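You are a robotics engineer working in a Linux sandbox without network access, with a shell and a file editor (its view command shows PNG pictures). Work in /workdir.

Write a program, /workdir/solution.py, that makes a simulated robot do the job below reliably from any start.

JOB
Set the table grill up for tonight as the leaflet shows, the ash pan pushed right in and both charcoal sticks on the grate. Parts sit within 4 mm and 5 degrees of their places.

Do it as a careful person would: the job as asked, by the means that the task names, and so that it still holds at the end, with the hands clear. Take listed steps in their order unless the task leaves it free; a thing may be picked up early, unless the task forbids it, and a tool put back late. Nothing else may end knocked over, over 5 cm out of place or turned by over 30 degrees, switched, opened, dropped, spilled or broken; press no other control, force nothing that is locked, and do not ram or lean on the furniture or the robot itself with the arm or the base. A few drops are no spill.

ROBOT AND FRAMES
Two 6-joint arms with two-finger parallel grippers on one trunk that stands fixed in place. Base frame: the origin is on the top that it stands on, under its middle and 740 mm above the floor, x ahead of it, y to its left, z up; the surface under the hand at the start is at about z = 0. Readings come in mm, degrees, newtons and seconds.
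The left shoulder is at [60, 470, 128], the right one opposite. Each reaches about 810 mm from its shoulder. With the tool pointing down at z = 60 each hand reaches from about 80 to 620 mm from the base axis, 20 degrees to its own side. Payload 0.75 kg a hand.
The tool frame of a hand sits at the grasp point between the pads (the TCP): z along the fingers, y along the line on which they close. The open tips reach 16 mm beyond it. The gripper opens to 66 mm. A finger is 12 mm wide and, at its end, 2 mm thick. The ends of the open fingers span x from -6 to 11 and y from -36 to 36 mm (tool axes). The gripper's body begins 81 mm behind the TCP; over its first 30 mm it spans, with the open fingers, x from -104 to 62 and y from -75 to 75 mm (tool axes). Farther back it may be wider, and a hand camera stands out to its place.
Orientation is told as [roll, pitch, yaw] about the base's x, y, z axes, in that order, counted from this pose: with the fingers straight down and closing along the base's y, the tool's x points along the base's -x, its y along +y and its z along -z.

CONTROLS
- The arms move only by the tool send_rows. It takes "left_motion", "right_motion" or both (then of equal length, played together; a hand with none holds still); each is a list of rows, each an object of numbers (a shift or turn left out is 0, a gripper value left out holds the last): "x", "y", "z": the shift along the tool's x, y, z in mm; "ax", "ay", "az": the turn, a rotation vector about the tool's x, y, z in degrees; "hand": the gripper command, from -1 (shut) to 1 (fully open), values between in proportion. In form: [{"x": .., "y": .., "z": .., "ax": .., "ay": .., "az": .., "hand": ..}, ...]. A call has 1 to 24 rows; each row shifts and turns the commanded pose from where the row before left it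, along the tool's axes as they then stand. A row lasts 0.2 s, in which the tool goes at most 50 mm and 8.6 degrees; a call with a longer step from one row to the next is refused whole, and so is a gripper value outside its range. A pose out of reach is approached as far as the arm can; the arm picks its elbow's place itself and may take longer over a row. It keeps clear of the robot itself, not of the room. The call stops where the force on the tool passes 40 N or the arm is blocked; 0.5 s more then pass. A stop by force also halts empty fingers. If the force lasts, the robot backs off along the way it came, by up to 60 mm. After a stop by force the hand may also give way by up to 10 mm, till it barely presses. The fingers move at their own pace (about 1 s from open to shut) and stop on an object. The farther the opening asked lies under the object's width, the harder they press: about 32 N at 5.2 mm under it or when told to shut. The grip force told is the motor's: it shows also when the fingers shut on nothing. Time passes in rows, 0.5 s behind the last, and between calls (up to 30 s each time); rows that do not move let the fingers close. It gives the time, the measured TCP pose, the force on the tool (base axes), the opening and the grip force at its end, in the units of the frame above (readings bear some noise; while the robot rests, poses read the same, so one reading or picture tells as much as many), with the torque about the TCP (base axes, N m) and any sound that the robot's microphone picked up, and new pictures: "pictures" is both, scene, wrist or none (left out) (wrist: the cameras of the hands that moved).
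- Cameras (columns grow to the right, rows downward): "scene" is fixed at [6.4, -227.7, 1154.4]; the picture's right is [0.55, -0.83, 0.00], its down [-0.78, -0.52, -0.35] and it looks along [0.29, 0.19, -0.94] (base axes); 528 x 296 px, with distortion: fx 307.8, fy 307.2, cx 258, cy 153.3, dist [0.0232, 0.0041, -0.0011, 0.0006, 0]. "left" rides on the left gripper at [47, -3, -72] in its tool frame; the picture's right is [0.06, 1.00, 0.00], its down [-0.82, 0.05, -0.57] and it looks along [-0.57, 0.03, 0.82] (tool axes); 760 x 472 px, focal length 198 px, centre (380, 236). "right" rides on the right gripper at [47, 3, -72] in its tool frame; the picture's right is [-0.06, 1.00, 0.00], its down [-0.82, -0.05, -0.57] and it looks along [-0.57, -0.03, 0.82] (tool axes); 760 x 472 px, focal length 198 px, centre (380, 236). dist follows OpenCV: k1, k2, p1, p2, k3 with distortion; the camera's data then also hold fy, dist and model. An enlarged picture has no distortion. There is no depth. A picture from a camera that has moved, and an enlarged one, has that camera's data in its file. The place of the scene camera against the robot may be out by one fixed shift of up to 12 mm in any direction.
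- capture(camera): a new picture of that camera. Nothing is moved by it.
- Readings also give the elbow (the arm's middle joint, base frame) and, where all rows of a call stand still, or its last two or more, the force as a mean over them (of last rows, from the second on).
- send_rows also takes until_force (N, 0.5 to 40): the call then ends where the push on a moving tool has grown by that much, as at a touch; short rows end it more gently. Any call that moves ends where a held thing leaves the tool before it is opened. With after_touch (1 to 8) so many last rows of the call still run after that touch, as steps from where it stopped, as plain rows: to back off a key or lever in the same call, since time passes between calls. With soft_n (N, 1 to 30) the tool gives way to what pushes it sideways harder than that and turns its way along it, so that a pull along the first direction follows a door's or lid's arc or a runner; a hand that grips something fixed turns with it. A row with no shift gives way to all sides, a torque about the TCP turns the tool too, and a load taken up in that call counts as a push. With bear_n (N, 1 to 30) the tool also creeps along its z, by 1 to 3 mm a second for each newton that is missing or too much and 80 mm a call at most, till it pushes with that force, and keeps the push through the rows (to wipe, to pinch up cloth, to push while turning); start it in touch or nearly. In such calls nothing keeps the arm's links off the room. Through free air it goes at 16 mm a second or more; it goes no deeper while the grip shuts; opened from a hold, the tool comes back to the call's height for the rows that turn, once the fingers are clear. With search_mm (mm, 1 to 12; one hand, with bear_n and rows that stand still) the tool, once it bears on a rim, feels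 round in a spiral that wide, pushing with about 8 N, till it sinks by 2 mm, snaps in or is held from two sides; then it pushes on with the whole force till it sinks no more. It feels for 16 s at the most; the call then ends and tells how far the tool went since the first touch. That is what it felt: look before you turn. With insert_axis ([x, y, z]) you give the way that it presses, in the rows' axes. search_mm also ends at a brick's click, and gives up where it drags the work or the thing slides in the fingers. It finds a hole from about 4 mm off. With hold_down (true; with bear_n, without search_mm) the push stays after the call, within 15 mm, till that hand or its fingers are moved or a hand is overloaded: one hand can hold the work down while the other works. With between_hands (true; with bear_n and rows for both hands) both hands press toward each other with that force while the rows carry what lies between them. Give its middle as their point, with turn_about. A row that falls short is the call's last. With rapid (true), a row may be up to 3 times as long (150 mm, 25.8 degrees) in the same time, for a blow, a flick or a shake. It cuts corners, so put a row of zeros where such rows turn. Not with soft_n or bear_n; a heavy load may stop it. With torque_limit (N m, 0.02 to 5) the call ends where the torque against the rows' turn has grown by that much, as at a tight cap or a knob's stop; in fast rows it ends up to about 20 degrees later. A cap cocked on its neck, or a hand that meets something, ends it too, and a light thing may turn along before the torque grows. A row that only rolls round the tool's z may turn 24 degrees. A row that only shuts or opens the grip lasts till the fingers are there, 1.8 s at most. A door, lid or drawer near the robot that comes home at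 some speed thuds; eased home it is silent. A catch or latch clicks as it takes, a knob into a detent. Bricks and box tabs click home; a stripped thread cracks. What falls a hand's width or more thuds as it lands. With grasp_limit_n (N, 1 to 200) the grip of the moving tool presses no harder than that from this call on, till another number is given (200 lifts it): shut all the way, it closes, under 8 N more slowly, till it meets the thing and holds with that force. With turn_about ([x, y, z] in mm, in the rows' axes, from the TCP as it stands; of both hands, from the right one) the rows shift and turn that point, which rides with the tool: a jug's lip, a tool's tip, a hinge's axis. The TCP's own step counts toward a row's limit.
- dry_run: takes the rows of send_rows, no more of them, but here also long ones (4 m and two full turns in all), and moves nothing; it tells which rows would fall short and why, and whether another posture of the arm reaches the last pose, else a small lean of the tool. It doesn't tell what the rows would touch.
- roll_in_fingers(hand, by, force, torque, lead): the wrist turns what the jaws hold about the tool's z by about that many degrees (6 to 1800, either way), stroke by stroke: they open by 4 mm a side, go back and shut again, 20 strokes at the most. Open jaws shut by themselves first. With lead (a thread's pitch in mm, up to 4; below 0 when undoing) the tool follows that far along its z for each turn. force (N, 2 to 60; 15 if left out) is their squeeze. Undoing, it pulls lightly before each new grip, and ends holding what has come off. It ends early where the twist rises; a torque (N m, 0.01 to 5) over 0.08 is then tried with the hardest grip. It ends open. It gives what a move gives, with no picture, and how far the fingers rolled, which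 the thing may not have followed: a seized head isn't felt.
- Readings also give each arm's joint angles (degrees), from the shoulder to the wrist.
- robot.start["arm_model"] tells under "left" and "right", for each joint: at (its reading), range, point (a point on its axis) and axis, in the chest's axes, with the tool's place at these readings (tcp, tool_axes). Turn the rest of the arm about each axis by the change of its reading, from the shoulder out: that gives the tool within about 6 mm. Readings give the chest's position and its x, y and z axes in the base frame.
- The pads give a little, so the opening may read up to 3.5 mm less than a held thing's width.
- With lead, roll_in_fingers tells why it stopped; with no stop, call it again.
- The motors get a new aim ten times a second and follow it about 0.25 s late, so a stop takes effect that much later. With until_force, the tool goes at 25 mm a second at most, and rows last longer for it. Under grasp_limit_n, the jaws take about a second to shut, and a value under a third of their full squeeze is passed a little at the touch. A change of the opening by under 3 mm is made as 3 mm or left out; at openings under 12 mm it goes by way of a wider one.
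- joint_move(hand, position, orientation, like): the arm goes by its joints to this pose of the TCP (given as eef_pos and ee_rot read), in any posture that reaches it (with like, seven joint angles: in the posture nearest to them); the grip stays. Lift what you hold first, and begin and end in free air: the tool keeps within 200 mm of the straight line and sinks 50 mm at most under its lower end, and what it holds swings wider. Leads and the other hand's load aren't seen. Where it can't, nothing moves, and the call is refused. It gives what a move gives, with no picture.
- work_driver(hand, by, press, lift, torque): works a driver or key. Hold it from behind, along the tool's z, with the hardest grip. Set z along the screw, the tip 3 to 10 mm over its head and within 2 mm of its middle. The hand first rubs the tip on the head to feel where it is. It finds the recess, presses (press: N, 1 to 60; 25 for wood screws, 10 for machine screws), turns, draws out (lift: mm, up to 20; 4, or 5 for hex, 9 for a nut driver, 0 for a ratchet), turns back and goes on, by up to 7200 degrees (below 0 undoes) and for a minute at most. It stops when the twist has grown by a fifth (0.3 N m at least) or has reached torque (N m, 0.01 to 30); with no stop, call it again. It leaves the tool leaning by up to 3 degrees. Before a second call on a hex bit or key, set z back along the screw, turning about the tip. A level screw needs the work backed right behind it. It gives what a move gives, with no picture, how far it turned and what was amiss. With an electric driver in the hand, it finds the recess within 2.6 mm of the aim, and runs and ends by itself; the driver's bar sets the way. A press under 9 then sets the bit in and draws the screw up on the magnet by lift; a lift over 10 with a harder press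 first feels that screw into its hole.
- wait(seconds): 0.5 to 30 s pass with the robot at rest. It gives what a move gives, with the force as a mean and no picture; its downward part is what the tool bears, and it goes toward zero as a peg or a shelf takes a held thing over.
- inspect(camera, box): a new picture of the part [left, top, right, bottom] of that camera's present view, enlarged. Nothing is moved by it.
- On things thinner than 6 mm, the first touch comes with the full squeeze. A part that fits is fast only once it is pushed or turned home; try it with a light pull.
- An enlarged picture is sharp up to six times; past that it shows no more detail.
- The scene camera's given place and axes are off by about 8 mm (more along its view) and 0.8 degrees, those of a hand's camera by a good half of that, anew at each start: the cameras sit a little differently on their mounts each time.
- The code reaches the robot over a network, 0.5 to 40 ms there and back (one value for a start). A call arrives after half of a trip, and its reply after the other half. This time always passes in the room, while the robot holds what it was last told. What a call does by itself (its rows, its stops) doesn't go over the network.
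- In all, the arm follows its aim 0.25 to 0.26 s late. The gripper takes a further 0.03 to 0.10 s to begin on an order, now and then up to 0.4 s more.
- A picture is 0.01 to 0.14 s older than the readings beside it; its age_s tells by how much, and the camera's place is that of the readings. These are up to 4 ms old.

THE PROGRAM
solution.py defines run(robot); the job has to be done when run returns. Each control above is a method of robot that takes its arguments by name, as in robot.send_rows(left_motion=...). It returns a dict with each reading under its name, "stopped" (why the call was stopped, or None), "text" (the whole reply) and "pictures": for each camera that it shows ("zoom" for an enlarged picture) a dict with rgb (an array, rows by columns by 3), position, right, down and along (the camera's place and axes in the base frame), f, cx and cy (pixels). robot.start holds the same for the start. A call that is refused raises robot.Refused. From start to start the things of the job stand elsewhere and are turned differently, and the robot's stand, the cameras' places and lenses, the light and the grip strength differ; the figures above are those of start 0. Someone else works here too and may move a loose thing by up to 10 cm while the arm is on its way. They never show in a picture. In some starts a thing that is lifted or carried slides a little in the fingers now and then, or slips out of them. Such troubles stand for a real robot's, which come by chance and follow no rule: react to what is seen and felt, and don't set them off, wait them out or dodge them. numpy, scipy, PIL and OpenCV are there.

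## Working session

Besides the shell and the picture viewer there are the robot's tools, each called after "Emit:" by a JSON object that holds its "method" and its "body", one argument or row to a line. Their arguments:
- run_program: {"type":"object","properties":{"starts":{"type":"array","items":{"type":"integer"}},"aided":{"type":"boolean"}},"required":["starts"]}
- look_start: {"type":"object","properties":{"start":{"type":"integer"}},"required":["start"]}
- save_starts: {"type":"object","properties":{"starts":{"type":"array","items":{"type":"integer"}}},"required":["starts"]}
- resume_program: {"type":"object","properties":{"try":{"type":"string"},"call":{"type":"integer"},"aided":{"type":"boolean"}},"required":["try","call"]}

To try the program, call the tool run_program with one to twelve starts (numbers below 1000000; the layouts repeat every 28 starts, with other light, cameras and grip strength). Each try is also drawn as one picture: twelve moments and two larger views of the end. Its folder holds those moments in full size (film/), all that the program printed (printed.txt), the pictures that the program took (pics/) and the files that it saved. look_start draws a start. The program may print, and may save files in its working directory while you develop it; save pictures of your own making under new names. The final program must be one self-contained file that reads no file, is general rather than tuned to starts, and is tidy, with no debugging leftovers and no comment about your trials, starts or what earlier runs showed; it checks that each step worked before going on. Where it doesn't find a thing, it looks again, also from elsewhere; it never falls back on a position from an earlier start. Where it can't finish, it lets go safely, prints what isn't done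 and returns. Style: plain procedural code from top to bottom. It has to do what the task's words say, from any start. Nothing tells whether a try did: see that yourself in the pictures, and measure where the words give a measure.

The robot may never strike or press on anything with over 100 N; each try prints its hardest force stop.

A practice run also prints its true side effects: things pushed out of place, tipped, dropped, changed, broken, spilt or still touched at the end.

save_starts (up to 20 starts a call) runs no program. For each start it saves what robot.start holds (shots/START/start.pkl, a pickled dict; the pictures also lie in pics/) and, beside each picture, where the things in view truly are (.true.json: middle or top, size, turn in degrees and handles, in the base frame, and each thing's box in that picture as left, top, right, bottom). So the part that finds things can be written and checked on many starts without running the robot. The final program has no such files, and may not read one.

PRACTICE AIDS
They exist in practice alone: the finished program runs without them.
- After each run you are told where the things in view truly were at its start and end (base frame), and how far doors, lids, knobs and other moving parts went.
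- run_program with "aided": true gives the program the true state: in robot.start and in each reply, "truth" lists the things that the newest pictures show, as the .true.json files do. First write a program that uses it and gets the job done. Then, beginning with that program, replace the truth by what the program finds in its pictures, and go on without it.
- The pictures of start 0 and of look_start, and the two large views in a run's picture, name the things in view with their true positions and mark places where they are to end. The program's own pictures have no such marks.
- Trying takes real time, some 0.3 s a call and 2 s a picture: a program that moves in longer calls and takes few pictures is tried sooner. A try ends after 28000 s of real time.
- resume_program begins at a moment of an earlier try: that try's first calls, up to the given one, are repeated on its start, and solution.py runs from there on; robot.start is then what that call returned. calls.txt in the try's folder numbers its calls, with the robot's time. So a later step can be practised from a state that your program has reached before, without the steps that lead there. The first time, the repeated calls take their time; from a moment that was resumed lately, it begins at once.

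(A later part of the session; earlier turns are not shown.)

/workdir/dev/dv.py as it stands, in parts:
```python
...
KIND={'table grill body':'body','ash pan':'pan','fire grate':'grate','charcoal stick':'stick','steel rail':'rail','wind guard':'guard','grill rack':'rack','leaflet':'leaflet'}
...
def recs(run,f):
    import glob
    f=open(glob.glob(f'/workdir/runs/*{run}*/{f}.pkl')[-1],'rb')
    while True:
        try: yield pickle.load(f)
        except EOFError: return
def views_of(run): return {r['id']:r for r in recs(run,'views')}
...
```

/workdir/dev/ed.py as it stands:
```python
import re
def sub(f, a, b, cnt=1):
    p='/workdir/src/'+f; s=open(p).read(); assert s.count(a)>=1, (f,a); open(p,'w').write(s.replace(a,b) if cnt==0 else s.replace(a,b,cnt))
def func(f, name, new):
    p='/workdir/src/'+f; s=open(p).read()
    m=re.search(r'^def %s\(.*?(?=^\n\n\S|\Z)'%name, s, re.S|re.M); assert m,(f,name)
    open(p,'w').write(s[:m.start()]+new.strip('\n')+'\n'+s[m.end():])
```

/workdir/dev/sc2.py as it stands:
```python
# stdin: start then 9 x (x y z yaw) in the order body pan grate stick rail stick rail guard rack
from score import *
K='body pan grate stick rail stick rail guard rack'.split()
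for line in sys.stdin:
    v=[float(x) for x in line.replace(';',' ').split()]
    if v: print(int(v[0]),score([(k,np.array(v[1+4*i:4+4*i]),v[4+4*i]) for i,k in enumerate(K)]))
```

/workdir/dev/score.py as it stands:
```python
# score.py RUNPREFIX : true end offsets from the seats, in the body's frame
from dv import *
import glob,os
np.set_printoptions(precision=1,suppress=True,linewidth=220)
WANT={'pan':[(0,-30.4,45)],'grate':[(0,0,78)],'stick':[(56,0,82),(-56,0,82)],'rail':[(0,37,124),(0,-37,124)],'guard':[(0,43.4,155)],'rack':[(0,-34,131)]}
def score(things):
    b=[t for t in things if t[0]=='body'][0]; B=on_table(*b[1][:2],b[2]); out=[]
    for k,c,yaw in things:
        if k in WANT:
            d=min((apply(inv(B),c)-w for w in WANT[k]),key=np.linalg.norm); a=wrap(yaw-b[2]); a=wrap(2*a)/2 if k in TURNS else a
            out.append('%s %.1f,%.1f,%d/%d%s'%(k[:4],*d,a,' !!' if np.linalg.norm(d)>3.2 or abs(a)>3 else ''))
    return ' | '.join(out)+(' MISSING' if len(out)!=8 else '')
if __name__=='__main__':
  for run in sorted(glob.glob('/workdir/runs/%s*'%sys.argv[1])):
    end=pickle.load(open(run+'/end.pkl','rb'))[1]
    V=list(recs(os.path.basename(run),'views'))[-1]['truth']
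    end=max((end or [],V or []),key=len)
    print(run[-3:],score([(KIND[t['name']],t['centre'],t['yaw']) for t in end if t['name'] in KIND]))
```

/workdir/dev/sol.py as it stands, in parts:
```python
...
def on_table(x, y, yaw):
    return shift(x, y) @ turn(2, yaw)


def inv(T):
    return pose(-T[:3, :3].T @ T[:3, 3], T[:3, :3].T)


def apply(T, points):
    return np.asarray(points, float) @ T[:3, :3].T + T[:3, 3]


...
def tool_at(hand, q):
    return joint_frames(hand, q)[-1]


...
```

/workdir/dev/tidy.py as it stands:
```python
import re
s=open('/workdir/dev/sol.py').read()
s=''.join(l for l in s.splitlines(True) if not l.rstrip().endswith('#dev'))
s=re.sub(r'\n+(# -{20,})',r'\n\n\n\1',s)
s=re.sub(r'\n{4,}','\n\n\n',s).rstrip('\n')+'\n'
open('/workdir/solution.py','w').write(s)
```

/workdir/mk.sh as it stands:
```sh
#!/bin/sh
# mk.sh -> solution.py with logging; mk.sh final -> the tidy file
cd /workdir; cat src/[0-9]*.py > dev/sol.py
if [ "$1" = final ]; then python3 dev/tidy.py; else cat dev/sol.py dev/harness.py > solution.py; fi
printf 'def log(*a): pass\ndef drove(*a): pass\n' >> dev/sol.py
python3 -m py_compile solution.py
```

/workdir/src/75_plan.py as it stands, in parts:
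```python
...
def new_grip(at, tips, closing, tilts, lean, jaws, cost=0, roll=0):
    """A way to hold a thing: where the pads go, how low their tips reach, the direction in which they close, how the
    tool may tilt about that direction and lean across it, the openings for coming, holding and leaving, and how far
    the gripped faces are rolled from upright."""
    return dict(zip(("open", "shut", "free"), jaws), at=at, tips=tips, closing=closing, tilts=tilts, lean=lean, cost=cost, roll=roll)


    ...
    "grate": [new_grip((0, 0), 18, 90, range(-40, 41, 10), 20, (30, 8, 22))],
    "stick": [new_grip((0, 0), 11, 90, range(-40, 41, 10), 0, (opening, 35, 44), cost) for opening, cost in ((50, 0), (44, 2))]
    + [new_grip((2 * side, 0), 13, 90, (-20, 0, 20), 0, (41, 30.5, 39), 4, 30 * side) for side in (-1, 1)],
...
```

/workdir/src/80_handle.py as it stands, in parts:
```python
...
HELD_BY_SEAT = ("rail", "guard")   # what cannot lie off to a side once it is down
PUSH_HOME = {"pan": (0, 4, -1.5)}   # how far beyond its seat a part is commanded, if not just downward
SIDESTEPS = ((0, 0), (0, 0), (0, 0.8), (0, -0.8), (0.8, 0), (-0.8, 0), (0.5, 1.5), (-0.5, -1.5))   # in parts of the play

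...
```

```bash
cd /workdir/dev; export OMP_NUM_THREADS=1 OPENBLAS_NUM_THREADS=1; cat > z12.py <<'E'
from dv import *
import glob,os
for run in sorted(sum((glob.glob('/workdir/runs/%s*'%a) for a in sys.argv[1:]),[])):
    run=os.path.basename(run); V=views_of(run); prev=None
    for i,r in V.items():
        if prev is not None:
          for h,a in prev['arms'].items():
            if a['holds'] and a['holds'].startswith('stick') and not r['arms'][h]['holds'] and 'grate' in r['mounted']:
                def g(r):
                    b=[t for t in r['truth'] or [] if KIND.get(t['name'])=='body']; p=[t for t in r['truth'] or [] if KIND.get(t['name'])=='grate']
                    return apply(inv(on_table(*b[0]['centre'][:2],b[0]['yaw'])),p[0]['centre'])[0] if b and p else np.nan
                B=prev['where']['body']; S=inv(B)@prev['where'][a['holds']]
                if S[2,3]<40: continue
                tool=S@a['grasp']; tips=apply(tool,[(-3,0,16),(7,0,16)])
                print(run,i,r['call'],a['holds'],'seat x %.0f'%S[0,3],'shift %.1f'%(g(r)-g(prev)),'tip z over stick bottom %.1f'%(tips[:,2].min()-S[2,3]),'stick z %.1f'%S[2,3],'axis',tool[:3,2],'w %.1f'%prev['widths'][h], '<<<' if abs(g(r)-g(prev))>1.3 else '')
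        prev=r
E
python3 z12.py 026 027 032; grep -n -B3 -A4 "down stick 1" ../runs/027_start178/log.txt | cut -c1-200
```

```text
026_start118 49 179 stick 1 seat x -57 shift 0.0 tip z over stick bottom 10.1 stick z 65.4 axis [-0.   -0.17 -0.98] w 34.7 
026_start118 71 243 stick 2 seat x 56 shift 0.0 tip z over stick bottom 10.4 stick z 65.2 axis [ 0.   -0.18 -0.98] w 34.7 
026_start135 61 217 stick 1 seat x -56 shift 0.0 tip z over stick bottom 10.4 stick z 64.9 axis [ 0.   -0.17 -0.99] w 34.8 
026_start135 67 240 stick 2 seat x -181 shift 0.0 tip z over stick bottom 11.2 stick z 55.7 axis [-0.05  0.49 -0.87] w 34.8 
026_start135 77 279 stick 2 seat x 55 shift 0.0 tip z over stick bottom 9.6 stick z 65.7 axis [-0.  0. -1.] w 34.8 
026_start138 61 227 stick 1 seat x -56 shift 0.0 tip z over stick bottom 9.9 stick z 65.3 axis [-0.  0. -1.] w 34.8 
026_start138 69 259 stick 2 seat x 56 shift 0.0 tip z over stick bottom 10.2 stick z 65.2 axis [-0.    0.01 -1.  ] w 34.8 
026_start140 63 243 stick 1 seat x 195 shift 0.0 tip z over stick bottom 9.9 stick z 53.8 axis [-0.27 -0.42 -0.87] w 34.9 
026_start140 71 280 stick 1 seat x 55 shift -1.4 tip z over stick bottom 9.4 stick z 65.3 axis [-0.   -0.18 -0.98] w 34.6 <<<
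026_start140 95 348 stick 1 seat x -56 shift 0.0 tip z over stick bottom 10.1 stick z 65.0 axis [ 0. -0. -1.] w 34.9 
026_start140 103 380 stick 2 seat x 56 shift 0.0 tip z over stick bottom 10.1 stick z 65.8 axis [-0.    0.01 -1.  ] w 34.9 
026_start142 102 357 stick 1 seat x -56 shift -1.0 tip z over stick bottom 9.4 stick z 66.0 axis [ 0.01  0.01 -1.  ] w 34.8 
026_start142 112 397 stick 2 seat x 55 shift 3.0 tip z over stick bottom 9.8 stick z 64.9 axis [-0.    0.18 -0.98] w 34.8 <<<
026_start143 89 363 stick 1 seat x 56 shift 0.0 tip z over stick bottom 10.5 stick z 65.9 axis [-0.   -0.17 -0.99] w 34.7 
026_start143 97 394 stick 2 seat x -57 shift 0.0 tip z over stick bottom 10.6 stick z 65.4 axis [ 0.   -0.35 -0.94] w 34.7 
026_start148 95 330 stick 1 seat x 56 shift 0.0 tip z over stick bottom 10.1 stick z 65.5 axis [-0.   -0.35 -0.94] w 34.8 
026_start148 101 352 stick 2 seat x -155 shift 0.0 tip z over stick bottom 10.5 stick z 54.8 axis [ 0.18 -0.29 -0.94] w 34.8 
026_start148 109 385 stick 2 seat x -56 shift 0.0 tip z over stick bottom 10.7 stick z 65.2 axis [ 0.   -0.35 -0.94] w 34.8 
026_start157 69 246 stick 1 seat x 387 shift 0.0 tip z over stick bottom 9.4 stick z 54.2 axis [ 0.    0.01 -1.  ] w 34.7 
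026_start157 77 276 stick 1 seat x 57 shift 0.0 tip z over stick bottom 9.2 stick z 65.9 axis [-0.    0.18 -0.98] w 34.7 
026_start157 85 304 stick 2 seat x -56 shift 0.0 tip z over stick bottom 10.3 stick z 64.7 axis [ 0.    0.18 -0.98] w 34.7 
026_start162 101 400 stick 1 seat x -55 shift 0.0 tip z over stick bottom 12.6 stick z 67.2 axis [ 0.01  0.18 -0.98] w 34.8 
026_start162 107 422 stick 2 seat x -160 shift 0.0 tip z over stick bottom 10.5 stick z 54.7 axis [ 0.17  0.03 -0.98] w 34.9 
026_start162 115 455 stick 2 seat x 57 shift 0.0 tip z over stick bottom 9.7 stick z 65.3 axis [-0.08 -0.18 -0.98] w 34.8 
026_start164 53 199 stick 1 seat x -56 shift 0.0 tip z over stick bottom 9.4 stick z 66.2 axis [ 0.   -0.01 -1.  ] w 34.8 
026_start164 61 231 stick 2 seat x 57 shift -0.9 tip z over stick bottom 11.3 stick z 65.6 axis [ 0.08  0.   -1.  ] w 34.6 
027_start169 51 184 stick 1 seat x -55 shift -2.2 tip z over stick bottom 10.2 stick z 64.9 axis [ 0.    0.17 -0.98] w 34.8 <<<
027_start169 59 215 stick 2 seat x 57 shift 0.0 tip z over stick bottom 10.1 stick z 65.3 axis [ 0.01 -0.18 -0.98] w 34.8 
027_start172 71 284 stick 1 seat x 56 shift 0.0 tip z over stick bottom 10.5 stick z 65.1 axis [-0. -0. -1.] w 34.8 
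027_start172 79 321 stick 2 seat x -55 shift 0.0 tip z over stick bottom 10.0 stick z 65.2 axis [ 0.01 -0.17 -0.99] w 34.8 
027_start173 84 314 stick 1 seat x 55 shift 0.0 tip z over stick bottom 11.2 stick z 65.4 axis [ 0.05  0.18 -0.98] w 34.6 
027_start173 92 344 stick 2 seat x -57 shift 0.0 tip z over stick bottom 10.0 stick z 65.6 axis [-0.    0.18 -0.98] w 34.9 
027_start175 57 217 stick 1 seat x -56 shift 0.0 tip z over stick bottom 10.6 stick z 65.2 axis [-0.  0. -1.] w 34.8 
027_start175 67 257 stick 2 seat x 56 shift 0.0 tip z over stick bottom 10.4 stick z 65.1 axis [ 0.    0.34 -0.94] w 34.8 
027_start177 59 233 stick 1 seat x -57 shift 2.1 tip z over stick bottom 9.4 stick z 65.7 axis [-0. -0. -1.] w 34.8 <<<
027_start177 67 266 stick 2 seat x 56 shift 0.0 tip z over stick bottom 9.8 stick z 65.2 axis [ 0.    0.34 -0.94] w 34.8 
027_start178 53 202 stick 1 seat x -57 shift 3.1 tip z over stick bottom 9.8 stick z 65.5 axis [-0.    0.35 -0.94] w 34.8 <<<
027_start178 59 226 stick 2 seat x 200 shift 0.0 tip z over stick bottom 9.3 stick z 53.9 axis [-0.04 -0.34 -0.94] w 34.8 
027_start178 67 255 stick 2 seat x 55 shift 0.0 tip z over stick bottom 7.9 stick z 66.9 axis [ 0. -0. -1.] w 34.8 
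027_start179 51 174 stick 1 seat x 56 shift 2.0 tip z over stick bottom 9.4 stick z 65.1 axis [-0.   -0.17 -0.99] w 34.6 <<<
027_start179 59 204 stick 2 seat x -57 shift 0.0 tip z over stick bottom 8.9 stick z 65.4 axis [-0.01 -0.35 -0.94] w 34.6 
027_start180 69 246 stick 1 seat x -55 shift -2.0 tip z over stick bottom 9.3 stick z 65.6 axis [ 0.   -0.01 -1.  ] w 34.9 <<<
027_start180 77 274 stick 2 seat x 57 shift 0.0 tip z over stick bottom 9.4 stick z 65.7 axis [ 0.   -0.01 -1.  ] w 34.9 
027_start181 63 205 stick 1 seat x -56 shift 0.0 tip z over stick bottom 11.5 stick z 65.1 axis [-0.    0.35 -0.94] w 35.0 
027_start181 69 228 stick 2 seat x -226 shift 0.0 tip z over stick bottom 9.5 stick z 54.4 axis [-0. -0. -1.] w 35.0 
027_start181 77 258 stick 2 seat x 56 shift 0.0 tip z over stick bottom 9.6 stick z 66.1 axis [-0.   -0.35 -0.94] w 35.0 
027_start182 53 194 stick 1 seat x -57 shift 0.0 tip z over stick bottom 9.7 stick z 65.4 axis [ 0. -0. -1.] w 34.7 
027_start182 59 217 stick 2 seat x 236 shift 0.0 tip z over stick bottom 10.5 stick z 55.0 axis [-0.24 -0.25 -0.94] w 34.7 
027_start182 67 247 stick 2 seat x 57 shift -1.0 tip z over stick bottom 9.6 stick z 66.3 axis [ 0.    0.18 -0.98] w 34.7 
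032_start183 51 183 stick 1 seat x -57 shift 2.0 tip z over stick bottom 9.4 stick z 66.3 axis [-0.01  0.35 -0.94] w 34.7 <<<
032_start183 57 206 stick 2 seat x -54 shift 0.0 tip z over stick bottom 10.4 stick z 55.5 axis [-0.13  0.12 -0.98] w 34.7 
032_start183 65 237 stick 2 seat x 56 shift 0.0 tip z over stick bottom 10.6 stick z 64.7 axis [-0.01  0.17 -0.98] w 34.7 
032_start184 79 315 stick 1 seat x 57 shift 0.0 tip z over stick bottom 10.8 stick z 65.0 axis [ 0.   -0.17 -0.99] w 34.7 
032_start184 85 337 stick 2 seat x 224 shift 0.0 tip z over stick bottom 9.9 stick z 54.8 axis [-0. -0. -1.] w 34.7 
032_start184 104 395 stick 2 seat x 217 shift 0.0 tip z over stick bottom 13.1 stick z 54.6 axis [-0.5  -0.05 -0.87] w 30.2 
032_start184 112 432 stick 2 seat x -55 shift -1.0 tip z over stick bottom 10.5 stick z 64.9 axis [ 0.    0.34 -0.94] w 34.7 
032_start186 60 199 stick 1 seat x 56 shift 0.0 tip z over stick bottom 9.9 stick z 65.5 axis [ 0.   -0.18 -0.98] w 34.8 
032_start186 66 222 stick 2 seat x 239 shift 0.0 tip z over stick bottom 10.2 stick z 56.3 axis [ 0.16  0.08 -0.98] w 34.8 
032_start186 74 254 stick 2 seat x -57 shift 0.0 tip z over stick bottom 12.4 stick z 65.1 axis [-0.    0.17 -0.98] w 34.8 
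032_start187 90 288 stick 1 seat x -55 shift 0.0 tip z over stick bottom 10.4 stick z 65.0 axis [ 0.    0.01 -1.  ] w 34.8 
032_start187 98 322 stick 2 seat x 56 shift 0.0 tip z over stick bottom 10.6 stick z 65.2 axis [-0.    0.17 -0.98] w 34.8 
032_start188 49 178 stick 1 seat x -55 shift 0.0 tip z over stick bottom 10.3 stick z 64.9 axis [ 0.  0. -1.] w 34.8 
032_start188 57 214 stick 2 seat x 56 shift 0.0 tip z over stick bottom 9.7 stick z 65.1 axis [-0.    0.17 -0.98] w 34.8 
032_start189 59 216 stick 1 seat x 56 shift 0.0 tip z over stick bottom 9.5 stick z 65.1 axis [-0.01 -0.01 -1.  ] w 34.9 
032_start189 67 249 stick 2 seat x -56 shift 0.0 tip z over stick bottom 10.6 stick z 64.7 axis [ 0.   -0.17 -0.99] w 34.9 
032_start193 49 169 stick 1 seat x 55 shift 2.1 tip z over stick bottom 9.4 stick z 65.6 axis [-0.01  0.01 -1.  ] w 34.7 <<<
032_start193 55 191 stick 2 seat x 267 shift 0.0 tip z over stick bottom 9.6 stick z 55.2 axis [-0.  0. -1.] w 34.7 
032_start193 63 225 stick 2 seat x -56 shift 0.0 tip z over stick bottom 11.0 stick z 64.8 axis [-0.    0.18 -0.98] w 34.7 
032_start195 63 211 stick 1 seat x -56 shift 0.0 tip z over stick bottom 10.7 stick z 65.1 axis [ 0.    0.17 -0.99] w 34.9 
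032_start195 71 248 stick 2 seat x 55 shift 0.0 tip z over stick bottom 10.9 stick z 65.1 axis [-0.01  0.17 -0.98] w 34.9 
032_start201 55 201 stick 1 seat x 55 shift 0.0 tip z over stick bottom 10.0 stick z 65.0 axis [ 0.    0.17 -0.99] w 34.6 
032_start201 63 233 stick 2 seat x -57 shift 0.0 tip z over stick bottom 9.9 stick z 65.0 axis [-0.  0. -1.] w 34.6 
032_start206 53 204 stick 1 seat x -56 shift 0.2 tip z over stick bottom 10.3 stick z 65.3 axis [-0.    0.34 -0.94] w 34.6 
032_start206 59 231 stick 2 seat x 180 shift 0.0 tip z over stick bottom 12.8 stick z 56.8 axis [-0.54 -0.24 -0.81] w 30.1 
032_start206 67 265 stick 2 seat x 56 shift 0.0 tip z over stick bottom 9.5 stick z 66.1 axis [-0.   -0.16 -0.99] w 34.6 
131-194 t402 settled stick 1 [-0.1 -0.5  0.7  0.2 -0.1  0.3]
132-195 t404 ease [-1.  -0.3 -1.5  0.1  0.2  0.1] [ 0.4 -0.9  7.2]
133-196 t404 observe body #52 0.87/0.74/97 [-0.2 -0.  -0.2 -0.   0.   0. ]
134:196 t404 down stick 1 0 [ 0.4 -1.1  0.3 -0.3 -0.   0.2] -0.1
135-202 t411 observe body #53 0.88/0.84/221 [-0.1  0.1  0.1  0.1  0.  -0. ]
136-202 t411 observe stick 1 #53 0.91/0.86/150 [-2.5 -0.8 -0.9 -0.  -0.1 -0.3]
137-202 t411 sits stick 1 [-2.5 -0.8  0.9 -0.  -0.1  0.3] [2.9 0.9]
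138-202 t411 aside stick 2 ('right', (0, 0), array([ 0. ,  0.3, -0.9]), array([105.7, -56.4]))
```

```bash
cd /workdir/dev; export OMP_NUM_THREADS=1 OPENBLAS_NUM_THREADS=1; cat > e1.py <<'E'
from ed import *
sub('80_handle.py','''PUSH_HOME = {"pan": (0, 4, -1.5)}   # how far beyond its seat a part is commanded, if not just downward
''','''# How far from its seat a part is commanded, if not just below it; with a stick, the fingertips must stay over the grate's ribs.
PUSH_HOME = {"pan": (0, 4, -1.5), "stick": (0, 0, 1.2)}
''')
sub('75_plan.py','''[new_grip((0, 0), 11, 90, range(-40, 41, 10), 0, (opening''','''[new_grip((0, 0), 12, 90, range(-40, 41, 10), 0, (opening''')
E
python3 e1.py; cat > z13.py <<'E'
from dv import *
run,a,b=sys.argv[1],int(sys.argv[2]),int(sys.argv[3])
for d in recs(run,'drives'):
    if a<=d['call']<=b: print(d['call'],d['hand'],d['holds'],d['rows'],'q',d['read'],'tcp',tool_at(d['hand'],d['read'])[:3,3].round(),'F',d['force'])
E
python3 z13.py 033_start301 165 210; grep -n -E "STOP" ../runs/033_start301/log.txt | cut -c1-600; grep -n -E "aside|plan" ../runs/033_start301/log.txt | cut -c1-200
```

```text
165 left None 24 q [ -9.36 -27.82  96.07   2.94 110.22  -7.92] tcp [256. 492. 333.] F [6.5 0.1 5.7]
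167 right None 31 q [58.6  44.02 50.3  -1.4  66.27 -9.82] tcp [385.  54.  91.] F [1.5 2.2 4.8]
170 right None 4 q [58.76 47.34 49.79 -2.39 64.3  -9.48] tcp [389.  58.  61.] F [ -9.3 -15.7  -0.1]
172 right None 4 q [58.75 48.37 50.72 -2.47 61.82 -9.46] tcp [391.  61.  47.] F [1.  0.9 4.5]
173 right None 5 q [58.74 50.08 50.57 -2.16 60.49 -9.47] tcp [391.  63.  30.] F [ -9.7 -15.9   1. ]
176 right grate 3 q [58.77 49.57 49.59 -2.18 61.59 -9.51] tcp [392.  64.  41.] F [  3.    4.1 -12.3]
177 right grate 6 q [58.82 48.33 43.25 -2.3  69.01 -9.1 ] tcp [393.  65.  86.] F [  2.4   5.2 -11. ]
181 left None 19 q [ 40.71  20.4   41.07  18.09  91.06 -86.89] tcp [407.  89. 363.] F [-10.9   9.6  -8.8]
183 left None 19 q [ -9.58 -27.52  95.9    3.04 110.38  -8.56] tcp [256. 493. 333.] F [6.9 0.9 5.2]
188 left None 25 q [58.33  0.81 74.84  4.   72.41  5.63] tcp [290.  71. 332.] F [-4.9  8.6 -6.3]
191 left None 25 q [ -9.81 -27.96  96.14   2.9  110.28  -8.75] tcp [254. 494. 333.] F [4.3 0.8 4.1]
194 right grate 33 q [  68.67  -11.37  133.     17.48   64.2  -113.62] tcp [  96. -228.   85.] F [0.7 1.  1.7]
197 right grate 8 q [  68.59   -4.94  137.54   20.22   54.16 -118.96] tcp [  95. -228.   38.] F [1.5 1.4 2. ]
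198 right grate 3 q [  68.66   -3.61  138.03   20.98   52.82 -120.21] tcp [  93. -228.   30.] F [ 2.4 -2.7 12.6]
199 right None 1 q [  68.64   -3.59  138.03   21.03   52.84 -120.28] tcp [  93. -228.   30.] F [ 2.6  5.5 -1.6]
201 right None 5 q [  67.64   -7.01  136.14   19.36   57.66 -118.58] tcp [  99. -229.   53.] F [-1.2  0.3 -9.3]
202 right None 3 q [  67.08   -9.63  133.81   17.82   62.52 -116.69] tcp [ 103. -229.   74.] F [-0.2  2.2 -7. ]
205 right None 27 q [ -7.98 -27.54  96.56  -4.19 111.4  -10.87] tcp [ 249. -510.  330.] F [ 0.6  0.8 -6.4]
206 left None 10 q [  4.28 -26.24  85.35   2.39 111.78  38.24] tcp [269. 447. 380.] F [-4.   1.5 -9.1]
208 left None 16 q [ 24.73  14.44  42.49   9.02 106.76  68.27] tcp [446. 259. 378.] F [-12.    4.5 -12.5]
210 left None 19 q [ 74.48 -10.3   68.9    4.78 116.07 132.33] tcp [120. 197. 392.] F [ 2.5 -8.8  8.1]
100:179 t365 STOP stopped in row 4 (right hand): the force on the tool passed its limit at 40 N (the readings are from after the stop); the commanded pose is now the measured one time: 364.9 | left_eef_pos: [254.0, 492.1, 332.1] | left_ee_rot: [-2.6, -1.8, 0.5] | left_ft_force: [0.6, 0.9, 0.3] | left_ft_torque: [0.0, 0.04, -0.03] | left_gripper_width: 21.8 | left_gripper_force: 0.1 | left_joint angles: [-9.4, -28.0, 0.0, 96.4, 3.0, 110.3, -7.9] | left_elbow: [-27.0, 456.0, 421.0] | right_eef_
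103:185 t378 STOP stopped in row 6 (right hand): the force on the tool passed its limit at 40 N (the readings are from after the stop); the commanded pose is now the measured one time: 378.5 | left_eef_pos: [254.9, 493.1, 331.9] | left_ee_rot: [-2.6, -1.6, 0.0] | left_ft_force: [-1.4, -0.4, -3.4] | left_ft_torque: [0.06, -0.21, 0.03] | left_gripper_width: 66.0 | left_gripper_force: 0.0 | left_joint angles: [-9.6, -27.8, 0.0, 96.2, 3.0, 110.4, -8.6] | left_elbow: [-26.0, 455.1, 421.1] | right_
9:48 t132 tow plan 7 [ 489.3 -127.8] -167 [ 420. -140.] -165
26:71 t191 aside pan ('right', (49, 0), array([ 0.,  0., -1.]), array([  70.4, -188.3]))
39:95 t232 plan pan left [ 0.   0.5 -0.9]
80:141 t302 aside grate ('left', (0, 0), array([ 0.,  0., -1.]), array([390.9,  65.3]))
91:164 t338 plan grate right [ 0.   0.3 -0.9]
123:228 t474 plan grate right [ 0.  0. -1.]
155:264 t529 plan stick 1 right [ 0.  0. -1.]
179:296 t582 plan stick 2 right [-0.  -0.2 -1. ]
206:330 t640 plan rail 1 right [ 0.  0. -1.]
239:364 t692 plan rail 2 right [ 0.  0. -1.]
271:405 t755 plan guard right [ 0.  0. -1.]
313:446 t822 aside rack ('left', (0, -6), array([ 0.,  0., -1.]), array([174.9,  75.1]))
324:469 t858 plan rack right [ 0.   0.2 -1. ]
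```

```bash
cd /workdir; export OMP_NUM_THREADS=1 OPENBLAS_NUM_THREADS=1; ./mk.sh; cd dev; (python3 pl2.py $(seq 0 13) > /tmp/p1.txt 2>&1 &  python3 pl2.py $(seq 14 27) > /tmp/p2.txt 2>&1; wait); cat /tmp/p1.txt /tmp/p2.txt | grep -E "side|FAIL|Error"; wc -l /tmp/p1.txt /tmp/p2.txt
```

```text
10 (344,89,-86) towl(315,107,-100) pan>R pan:l gra:l sti:l sti>R sti:l rai:r rai:r gua:r <side> rac:l 13s
  14 /tmp/p1.txt
  14 /tmp/p2.txt
  28 total
```

Emit:
{"method": "run_program", "body": {
  "starts": [309,310,311,312,313,314,315,316,317,319],
  "aided": false
}}

```text
start 309: the program ran to its end; ended at 718 s after 413 calls; force stops 0; side effects: none; picture: runs/034_start309/film.png
truly, at the start (base frame, mm): table grill body middle [241.0, 20.0, 73.0], turned 122.0 degrees; ash pan middle [289.0, -291.0, 17.0], turned -87.0 degrees; fire grate middle [505.0, 283.0, 20.0], turned -89.0 degrees; charcoal stick middle [224.0, -182.0, 16.0], turned -82.0 degrees; steel rail middle [521.0, 30.0, 7.0], turned 149.0 degrees; charcoal stick middle [342.0, -461.0, 16.0], turned 118.0 degrees; steel rail middle [419.0, -244.0, 7.0], turned -102.0 degrees; wind guard middle [623.0, -246.0, 30.0], turned -119.0 degrees; grill rack middle [305.0, 361.0, 12.0], turned 151.0 degrees; leaflet middle [675.0, 422.0, 133.0], turned -91.0 degrees
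truly, at the end (base frame, mm): table grill body middle [241.0, 20.0, 73.0], turned 122.0 degrees; ash pan middle [268.0, 37.0, 45.0], turned 122.0 degrees; fire grate middle [241.0, 20.0, 78.0], turned -58.0 degrees; charcoal stick middle [270.0, -29.0, 82.0], turned 122.0 degrees; steel rail middle [274.0, 40.0, 124.0], turned 122.0 degrees; charcoal stick middle [212.0, 66.0, 82.0], turned -58.0 degrees; steel rail middle [209.0, 1.0, 124.0], turned -58.0 degrees; wind guard middle [204.0, -2.0, 155.0], turned 122.0 degrees; grill rack middle [270.0, 38.0, 131.0], turned 122.0 degrees
The grill is set up.

start 310: the program ran to its end; ended at 888 s after 530 calls; force stops 0; side effects: none; picture: runs/034_start310/film.png
truly, at the start (base frame, mm): table grill body middle [556.0, -102.0, 73.0], turned 30.0 degrees; ash pan middle [300.0, -395.0, 17.0], turned -98.0 degrees; fire grate middle [471.0, 225.0, 20.0], turned -85.0 degrees; charcoal stick middle [194.0, -217.0, 16.0], turned -89.0 degrees; steel rail middle [332.0, -77.0, 7.0], turned -99.0 degrees; charcoal stick middle [239.0, -608.0, 16.0], turned 66.0 degrees; steel rail middle [650.0, -376.0, 7.0], turned -130.0 degrees; wind guard middle [500.0, -408.0, 30.0], turned -88.0 degrees; grill rack middle [205.0, 206.0, 12.0], turned -58.0 degrees; leaflet middle [655.0, 257.0, 133.0], turned -92.0 degrees
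truly, at the end (base frame, mm): table grill body middle [464.0, -188.0, 73.0], turned 10.0 degrees; ash pan middle [471.0, -219.0, 45.0], turned 10.0 degrees; fire grate middle [465.0, -188.0, 78.0], turned -170.0 degrees; charcoal stick middle [409.0, -198.0, 82.0], turned 10.0 degrees; steel rail middle [472.0, -225.0, 124.0], turned -170.0 degrees; charcoal stick middle [520.0, -180.0, 82.0], turned 10.0 degrees; steel rail middle [459.0, -152.0, 124.0], turned -170.0 degrees; wind guard middle [457.0, -145.0, 155.0], turned 10.0 degrees; grill rack middle [470.0, -222.0, 131.0], turned 10.0 degrees
The grill is set up.

start 311: the program ran to its end; ended at 879 s after 523 calls; force stops 0; side effects: none; picture: runs/034_start311/film.png
truly, at the start (base frame, mm): table grill body middle [499.0, 115.0, 73.0], turned 177.0 degrees; ash pan middle [172.0, -251.0, 17.0], turned -100.0 degrees; fire grate middle [462.0, 334.0, 20.0], turned -92.0 degrees; charcoal stick middle [279.0, -132.0, 16.0], turned 99.0 degrees; steel rail middle [258.0, 27.0, 7.0], turned -55.0 degrees; charcoal stick middle [272.0, -432.0, 16.0], turned 22.0 degrees; steel rail middle [415.0, -267.0, 7.0], turned -86.0 degrees; wind guard middle [552.0, -189.0, 30.0], turned -78.0 degrees; grill rack middle [277.0, 347.0, 12.0], turned -5.0 degrees; leaflet middle [629.0, 430.0, 133.0], turned -90.0 degrees
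truly, at the end (base frame, mm): table grill body middle [290.0, 40.0, 73.0], turned -174.0 degrees; ash pan middle [287.0, 72.0, 45.0], turned -174.0 degrees; fire grate middle [290.0, 40.0, 78.0], turned -174.0 degrees; charcoal stick middle [233.0, 33.0, 82.0], turned -174.0 degrees; steel rail middle [285.0, 77.0, 124.0], turned 6.0 degrees; charcoal stick middle [346.0, 46.0, 82.0], turned 6.0 degrees; steel rail middle [293.0, 4.0, 124.0], turned 6.0 degrees; wind guard middle [294.0, -2.0, 155.0], turned -174.0 degrees; grill rack middle [286.0, 73.0, 131.0], turned -174.0 degrees
The grill is set up.

start 312: the program ran to its end; ended at 954 s after 558 calls; force stops 0; side effects: none; picture: runs/034_start312/film.png
truly, at the start (base frame, mm): table grill body middle [578.0, -90.0, 73.0], turned 153.0 degrees; ash pan middle [279.0, -402.0, 17.0], turned -92.0 degrees; fire grate middle [475.0, 243.0, 20.0], turned 80.0 degrees; charcoal stick middle [315.0, -250.0, 16.0], turned -123.0 degrees; steel rail middle [394.0, -324.0, 7.0], turned -94.0 degrees; charcoal stick middle [318.0, -574.0, 16.0], turned -3.0 degrees; steel rail middle [452.0, -419.0, 7.0], turned 85.0 degrees; wind guard middle [563.0, -388.0, 30.0], turned -75.0 degrees; grill rack middle [232.0, 101.0, 12.0], turned -49.0 degrees
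truly, at the end (base frame, mm): table grill body middle [367.0, -31.0, 73.0], turned 171.0 degrees; ash pan middle [373.0, 0.0, 45.0], turned 171.0 degrees; fire grate middle [368.0, -33.0, 78.0], turned 171.0 degrees; charcoal stick middle [312.0, -23.0, 82.0], turned -9.0 degrees; steel rail middle [361.0, -68.0, 124.0], turned -9.0 degrees; charcoal stick middle [423.0, -41.0, 82.0], turned 171.0 degrees; steel rail middle [373.0, 6.0, 124.0], turned -9.0 degrees; wind guard middle [360.0, -75.0, 155.0], turned 171.0 degrees; grill rack middle [372.0, 1.0, 131.0], turned 171.0 degrees
The grill is set up.

start 313: the program ran to its end; ended at 777 s after 463 calls; force stops 0; side effects: none; picture: runs/034_start313/film.png
truly, at the start (base frame, mm): table grill body middle [297.0, -35.0, 73.0], turned -28.0 degrees; ash pan middle [239.0, -341.0, 17.0], turned -87.0 degrees; fire grate middle [454.0, 255.0, 20.0], turned -86.0 degrees; charcoal stick middle [181.0, -207.0, 16.0], turned -68.0 degrees; steel rail middle [357.0, -375.0, 7.0], turned -92.0 degrees; charcoal stick middle [260.0, -477.0, 16.0], turned 48.0 degrees; steel rail middle [396.0, -368.0, 7.0], turned -93.0 degrees; wind guard middle [493.0, -325.0, 30.0], turned -102.0 degrees; grill rack middle [210.0, 252.0, 12.0], turned -70.0 degrees; leaflet middle [629.0, 330.0, 133.0], turned -90.0 degrees
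truly, at the end (base frame, mm): table grill body middle [297.0, -35.0, 73.0], turned -28.0 degrees; ash pan middle [282.0, -63.0, 45.0], turned -28.0 degrees; fire grate middle [297.0, -34.0, 78.0], turned 152.0 degrees; charcoal stick middle [346.0, -62.0, 82.0], turned -28.0 degrees; steel rail middle [280.0, -67.0, 124.0], turned 152.0 degrees; charcoal stick middle [247.0, -8.0, 82.0], turned 152.0 degrees; steel rail middle [314.0, -3.0, 124.0], turned 152.0 degrees; wind guard middle [317.0, 3.0, 155.0], turned -28.0 degrees; grill rack middle [281.0, -65.0, 131.0], turned -28.0 degrees
The grill is set up.

start 314: the program ran to its end; ended at 718 s after 413 calls; force stops 0; side effects: none; picture: runs/034_start314/film.png
truly, at the start (base frame, mm): table grill body middle [213.0, 34.0, 73.0], turned 155.0 degrees; ash pan middle [117.0, -298.0, 17.0], turned -103.0 degrees; fire grate middle [465.0, 270.0, 20.0], turned -92.0 degrees; charcoal stick middle [275.0, -195.0, 16.0], turned -111.0 degrees; steel rail middle [369.0, -244.0, 7.0], turned 102.0 degrees; charcoal stick middle [439.0, -429.0, 16.0], turned 111.0 degrees; steel rail middle [480.0, -159.0, 7.0], turned -64.0 degrees; wind guard middle [617.0, -254.0, 30.0], turned -96.0 degrees; grill rack middle [242.0, 278.0, 12.0], turned -173.0 degrees; leaflet middle [667.0, 283.0, 133.0], turned -90.0 degrees
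truly, at the end (base frame, mm): table grill body middle [213.0, 34.0, 73.0], turned 155.0 degrees; ash pan middle [228.0, 62.0, 45.0], turned 155.0 degrees; fire grate middle [214.0, 34.0, 78.0], turned 155.0 degrees; charcoal stick middle [264.0, 10.0, 82.0], turned -26.0 degrees; steel rail middle [197.0, 1.0, 124.0], turned -26.0 degrees; charcoal stick middle [162.0, 59.0, 82.0], turned 154.0 degrees; steel rail middle [229.0, 68.0, 124.0], turned -25.0 degrees; wind guard middle [195.0, -5.0, 155.0], turned 155.0 degrees; grill rack middle [228.0, 65.0, 131.0], turned 154.0 degrees
The grill is set up.

start 315: the program ran to its end; ended at 855 s after 510 calls; force stops 0; side effects: none; picture: runs/034_start315/film.png
truly, at the start (base frame, mm): table grill body middle [391.0, -74.0, 73.0], turned -11.0 degrees; ash pan middle [227.0, -344.0, 17.0], turned -99.0 degrees; fire grate middle [458.0, 288.0, 20.0], turned 92.0 degrees; charcoal stick middle [138.0, -191.0, 16.0], turned -88.0 degrees; steel rail middle [356.0, -334.0, 7.0], turned -92.0 degrees; charcoal stick middle [228.0, -548.0, 16.0], turned 0.0 degrees; steel rail middle [428.0, -341.0, 7.0], turned -91.0 degrees; wind guard middle [533.0, -355.0, 30.0], turned -112.0 degrees; grill rack middle [212.0, 283.0, 12.0], turned -79.0 degrees; leaflet middle [629.0, 330.0, 133.0], turned -90.0 degrees
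truly, at the end (base frame, mm): table grill body middle [391.0, -74.0, 73.0], turned -11.0 degrees; ash pan middle [386.0, -106.0, 45.0], turned -11.0 degrees; fire grate middle [391.0, -75.0, 78.0], turned 169.0 degrees; charcoal stick middle [335.0, -63.0, 82.0], turned -11.0 degrees; steel rail middle [397.0, -38.0, 124.0], turned -11.0 degrees; charcoal stick middle [446.0, -85.0, 82.0], turned -11.0 degrees; steel rail middle [384.0, -111.0, 124.0], turned 169.0 degrees; wind guard middle [399.0, -32.0, 155.0], turned -11.0 degrees; grill rack middle [383.0, -106.0, 131.0], turned -11.0 degrees
The grill is set up.

start 316: the program ran to its end; ended at 944 s after 570 calls; force stops 0; side effects: none; picture: runs/034_start316/film.png
truly, at the start (base frame, mm): table grill body middle [409.0, 6.0, 73.0], turned 117.0 degrees; ash pan middle [-35.0, -232.0, 17.0], turned 19.0 degrees; fire grate middle [412.0, 292.0, 20.0], turned -90.0 degrees; charcoal stick middle [153.0, -139.0, 16.0], turned -116.0 degrees; steel rail middle [259.0, -159.0, 7.0], turned -88.0 degrees; charcoal stick middle [223.0, -444.0, 16.0], turned 102.0 degrees; steel rail middle [367.0, -281.0, 7.0], turned -96.0 degrees; wind guard middle [466.0, -292.0, 30.0], turned -80.0 degrees; grill rack middle [240.0, 276.0, 12.0], turned 179.0 degrees; leaflet middle [576.0, 396.0, 133.0], turned -90.0 degrees
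truly, at the end (base frame, mm): table grill body middle [290.0, -34.0, 73.0], turned 146.0 degrees; ash pan middle [307.0, -8.0, 45.0], turned 146.0 degrees; fire grate middle [290.0, -34.0, 78.0], turned 146.0 degrees; charcoal stick middle [336.0, -67.0, 82.0], turned -34.0 degrees; steel rail middle [310.0, -5.0, 124.0], turned -34.0 degrees; charcoal stick middle [244.0, -3.0, 82.0], turned 146.0 degrees; steel rail middle [269.0, -65.0, 124.0], turned -34.0 degrees; wind guard middle [266.0, -70.0, 155.0], turned 146.0 degrees; grill rack middle [308.0, -6.0, 131.0], turned 146.0 degrees; leaflet middle [576.0, 396.0, 133.0], turned -90.0 degrees
The grill is set up.

start 317: the program ran to its end; ended at 1095 s after 636 calls; force stops 0; side effects: none; picture: runs/034_start317/film.png
truly, at the start (base frame, mm): table grill body middle [514.0, -64.0, 73.0], turned 25.0 degrees; ash pan middle [236.0, -346.0, 17.0], turned -97.0 degrees; fire grate middle [482.0, 264.0, 20.0], turned -73.0 degrees; charcoal stick middle [194.0, -226.0, 16.0], turned -102.0 degrees; steel rail middle [407.0, -361.0, 7.0], turned -88.0 degrees; charcoal stick middle [342.0, -579.0, 16.0], turned -35.0 degrees; steel rail middle [469.0, -373.0, 7.0], turned -91.0 degrees; wind guard middle [586.0, -335.0, 30.0], turned -75.0 degrees; grill rack middle [134.0, 201.0, 12.0], turned 156.0 degrees
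truly, at the end (base frame, mm): table grill body middle [362.0, -22.0, 73.0], turned -5.0 degrees; ash pan middle [359.0, -53.0, 45.0], turned -5.0 degrees; fire grate middle [362.0, -23.0, 78.0], turned 175.0 degrees; charcoal stick middle [306.0, -17.0, 82.0], turned -5.0 degrees; steel rail middle [359.0, -59.0, 124.0], turned -5.0 degrees; charcoal stick middle [417.0, -29.0, 82.0], turned -5.0 degrees; steel rail middle [365.0, 15.0, 124.0], turned 175.0 degrees; wind guard middle [365.0, 22.0, 155.0], turned -5.0 degrees; grill rack middle [359.0, -56.0, 131.0], turned -5.0 degrees
Trying again: the right arm was stopped in row 5 (right hand): the held thing left the tool.
Trying again: no free way for the left arm.
The grill is set up.

start 319: the program ran to its end; ended at 720 s after 409 calls; force stops 0; side effects: none; picture: runs/034_start319/film.png
truly, at the start (base frame, mm): table grill body middle [389.0, -17.0, 73.0], turned 179.0 degrees; ash pan middle [247.0, -336.0, 17.0], turned -99.0 degrees; fire grate middle [495.0, 236.0, 20.0], turned -87.0 degrees; charcoal stick middle [437.0, -267.0, 16.0], turned 5.0 degrees; steel rail middle [162.0, -141.0, 7.0], turned 127.0 degrees; charcoal stick middle [404.0, -374.0, 16.0], turned -13.0 degrees; steel rail middle [281.0, -549.0, 7.0], turned -162.0 degrees; wind guard middle [576.0, -327.0, 30.0], turned -105.0 degrees; grill rack middle [229.0, 258.0, 12.0], turned 9.0 degrees; leaflet middle [679.0, 280.0, 133.0], turned -90.0 degrees
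truly, at the end (base frame, mm): table grill body middle [389.0, -17.0, 73.0], turned 179.0 degrees; ash pan middle [390.0, 14.0, 45.0], turned 179.0 degrees; fire grate middle [389.0, -17.0, 78.0], turned 179.0 degrees; charcoal stick middle [444.0, -19.0, 82.0], turned 0.0 degrees; steel rail middle [390.0, 20.0, 124.0], turned -1.0 degrees; charcoal stick middle [334.0, -17.0, 82.0], turned -1.0 degrees; steel rail middle [389.0, -54.0, 124.0], turned -1.0 degrees; wind guard middle [389.0, -61.0, 155.0], turned 179.0 degrees; grill rack middle [390.0, 17.0, 131.0], turned 179.0 degrees
The grill is set up.
```

```bash
cd /workdir/dev; export OMP_NUM_THREADS=1 OPENBLAS_NUM_THREADS=1; python3 sc2.py <<'E'
309 241 20 73 122; 268 37 45 122; 241 20 78 -58; 270 -29 82 122; 274 40 124 122; 212 66 82 -58; 209 1 124 -58; 204 -2 155 122; 270 38 131 122
310 464 -188 73 10; 471 -219 45 10; 465 -188 78 -170; 409 -198 82 10; 472 -225 124 -170; 520 -180 82 10; 459 -152 124 -170; 457 -145 155 10; 470 -222 131 10
311 290 40 73 -174; 287 72 45 -174; 290 40 78 -174; 233 33 82 -174; 285 77 124 6; 346 46 82 6; 293 4 124 6; 294 -2 155 -174; 286 73 131 -174
312 367 -31 73 171; 373 0 45 171; 368 -33 78 171; 312 -23 82 -9; 361 -68 124 -9; 423 -41 82 171; 373 6 124 -9; 360 -75 155 171; 372 1 131 171
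313 297 -35 73 -28; 282 -63 45 -28; 297 -34 78 152; 346 -62 82 -28; 280 -67 124 152; 247 -8 82 152; 314 -3 124 152; 317 3 155 -28; 281 -65 131 -28
314 213 34 73 155; 228 62 45 155; 214 34 78 155; 264 10 82 -26; 197 1 124 -26; 162 59 82 154; 229 68 124 -25; 195 -5 155 155; 228 65 131 154
315 391 -74 73 -11; 386 -106 45 -11; 391 -75 78 169; 335 -63 82 -11; 397 -38 124 -11; 446 -85 82 -11; 384 -111 124 169; 399 -32 155 -11; 383 -106 131 -11
316 290 -34 73 146; 307 -8 45 146; 290 -34 78 146; 336 -67 82 -34; 310 -5 124 -34; 244 -3 82 146; 269 -65 124 -34; 266 -70 155 146; 308 -6 131 146
317 362 -22 73 -5; 359 -53 45 -5; 362 -23 78 175; 306 -17 82 -5; 359 -59 124 -5; 417 -29 82 -5; 365 15 124 175; 365 22 155 -5; 359 -56 131 -5
319 389 -17 73 179; 390 14 45 179; 389 -17 78 179; 444 -19 82 0; 390 20 124 -1; 334 -17 82 -1; 389 -54 124 -1; 389 -61 155 179; 390 17 131 179
E
cd ..; grep -h -B6 -A6 -E "TROUBLE" runs/034_start317/log.txt | cut -c1-200; grep -hE "^[0-9]+ t[0-9]+ (down|at) " runs/03[34]_*/log.txt | awk '{k=$3" "$4; a=($5 ~ /^[12]$/ && ($4=="stick"||$4=="rail"))?$6:$5; if(a>0) c[k" retry"]++; else c[k]++} END{for(k in c) print k,c[k]}' | sort
```

```text
309 pan 0.1,-1.5,0/0 | grat 0.0,0.0,0/0 | stic -0.9,1.4,0/0 | rail -0.5,-1.6,0/0 | stic -1.6,0.2,0/0 | rail 0.8,0.2,0/0 | guar 0.9,-0.4,0/0 | rack -0.1,-0.1,0/0
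310 pan 1.5,-1.3,0/0 | grat 1.0,-0.2,0/0 | stic 0.1,-0.3,0/0 | rail 1.5,-0.8,0/0 | stic 0.5,-1.8,0/0 | rail 1.3,-0.7,0/0 | guar 0.6,0.2,0/0 | rack 0.0,-0.5,0/0
311 pan -0.4,-1.7,0/0 | grat 0.0,-0.0,0/0 | stic 1.4,1.0,0/0 | rail 1.1,-0.3,0/0 | stic -0.3,-0.1,0/0 | rail 0.8,-0.9,0/0 | guar 0.4,-1.2,0/0 | rack 0.5,0.8,0/0
312 pan -1.1,-1.2,0/0 | grat -1.3,1.8,0/0 | stic -0.4,0.7,0/0 | rail 0.1,0.5,0/0 | stic -0.9,1.1,0/0 | rail -0.1,-0.5,0/0 | guar 0.0,1.2,0/0 | rack 0.1,1.6,0/0
313 pan -0.1,-1.4,0/0 | grat -0.5,0.9,0/0 | stic -0.1,-0.8,0/0 | rail 0.0,0.8,0/0 | stic -0.8,0.4,0/0 | rail -0.0,-0.8,0/0 | guar -0.2,-0.5,0/0 | rack -0.0,0.0,0/0
314 pan -1.8,-1.3,0/0 | grat -0.9,-0.4,0/0 | stic -0.4,0.2,0/-1 | rail 0.6,-0.3,0/-1 | stic 0.8,-1.1,0/-1 | rail -0.1,-0.6,0/0 | guar -0.2,-0.4,0/0 | rack -0.5,-0.4,0/-1
315 pan 1.2,-2.0,0/0 | grat 0.2,-1.0,0/0 | stic -1.1,0.1,0/0 | rail -1.0,-0.5,0/0 | stic 0.1,-0.3,0/0 | rail 0.2,-0.7,0/0 | guar -0.2,-0.6,0/0 | rack -1.7,1.1,0/0
316 pan 0.4,-0.7,0/0 | grat 0.0,0.0,0/0 | stic -0.6,1.6,0/0 | rail -0.4,1.8,0/0 | stic -0.5,0.0,0/0 | rail 0.1,0.4,0/0 | guar -0.2,-0.1,0/0 | rack 0.7,0.7,0/0
317 pan -0.3,-0.7,0/0 | grat 0.1,-1.0,0/0 | stic -0.2,0.1,0/0 | rail 0.2,-0.1,0/0 | stic -0.6,-2.2,0/0 | rail -0.2,0.1,0/0 | guar -0.8,0.7,0/0 | rack -0.0,-0.1,0/0
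319 pan -0.5,-0.6,0/0 | grat 0.0,0.0,0/0 | stic 1.0,1.0,0/1 | rail -0.4,-0.0,0/0 | stic -1.0,1.0,0/0 | rail -0.6,-0.0,0/0 | guar -0.8,0.6,0/0 | rack -0.4,-0.0,0/0
351 t607 observe rail 2 #83 0.91/0.87/117 [ 0.9 -0.2  0.7  0.   0.   0. ]
354 t610 ease [ 0.4 -0.6  1.1 -0.1  0.1  0.1] [ 1.7 -0.7  4.1]
355 t611 ease [-0.   0.2 -0.4 -0.1  0.2  0.2] [ 1.4 -0.9  3.8]
356 t612 observe rail 2 #84 0.87/0.84/107 [ 0.7 -0.4  0.5  0.  -0.1  0. ]
357 t613 shut rail 2 [-0.8  0.4 -0.7] 13.2
359 t616 STOP stopped in row 5 (right hand): the held thing left the tool; the commanded pose is now the measured one time: 616.0 | left_eef_pos: [241.4, 498.9, 327.5] | left_ee_rot: [-1.4, 1.2, -5.1]
359 t616 TROUBLE the right arm was stopped in row 5 (right hand): the held thing left the tool
385 t673 observe body #88 0.94/0.93/626 [ 0.6  0.3 -0.2  0.1 -0.1  0. ]
385 t673 observe body #93 0.95/0.92/569 [-0.3 -0.5 -1.5 -0.3 -0.1 -0. ]
385 t673 observe body #91 0.94/0.86/462 [-0.3 -0.2 -0.1 -0.1  0.1  0.1]
385 t673 observe guard #91 0.79/0.74/404 [ 0.  -0.7 -0.1  0.2 -0.1 -0.1]
385 t673 observe rack #87 0.91/0.56/620 [ 0.7  0.3 -1.7  0.2  0.3  0. ]
388 t688 observe rail 2 #95 0.71/0.56/210 [ 0.5 -1.   0.6  0.   0.  -0.2]
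--
512 t899 observe rack #130 0.77/0.67/387 [ 0.1  0.   0.2 -0.1  0.2 -0. ]
514 t901 ease [-0.7 -1.6 -0.  -0.1  0.3 -0.2] [-0.7 -0.4  3.6]
515 t903 ease [ 0.  -0.1 -0.3  0.   0.1 -0.2] [-0.3 -2.9  4.1]
516 t903 observe rack #131 0.71/0.64/349 [-0.2  0.3  0.1 -0.  -0.2  0. ]
517 t904 shut rack [ 0.3 -0.2 -0.3] 26.7
520 t908 load rack #132 0.73/0.68/342 [ 0.5 -0.  -0.2 -0.5 -0.6  0. ]
520 t908 TROUBLE no free way for the left arm
522 t918 observe body #133 0.93/0.93/443 [-0.3 -0.6 -0.8 -0.3 -0.   0. ]
526 t928 load rack #134 0.74/0.66/345 [ 0.3 -0.2  0.2  0.2  0.  -0.1]
528 t931 ease [-0.3  0.2 -1.6  0.4  0.1  0.1] [ 2.3 -4.2 10. ]
533 t937 observe rack #135 0.81/0.76/398 [-0.1  0.9 -0.7 -0.1  0.  -0. ]
556 t990 observe body #144 0.94/0.94/413 [ 0.3  0.2 -0.9 -0.3 -0.2 -0.1]
556 t990 observe body #139 0.95/0.94/467 [ 0.8  0.5  0.1 -0.2 -0.1 -0. ]
at grate 40
at guard 40
at pan 60
at pan retry 2
at rack 20
at rail 40
at rail retry 1
at stick 41
down grate 20
down grate retry 2
down guard 20
down pan 20
down pan retry 5
down rack 20
down rack retry 4
down rail 40
down rail retry 11
down stick 41
down stick retry 2
```

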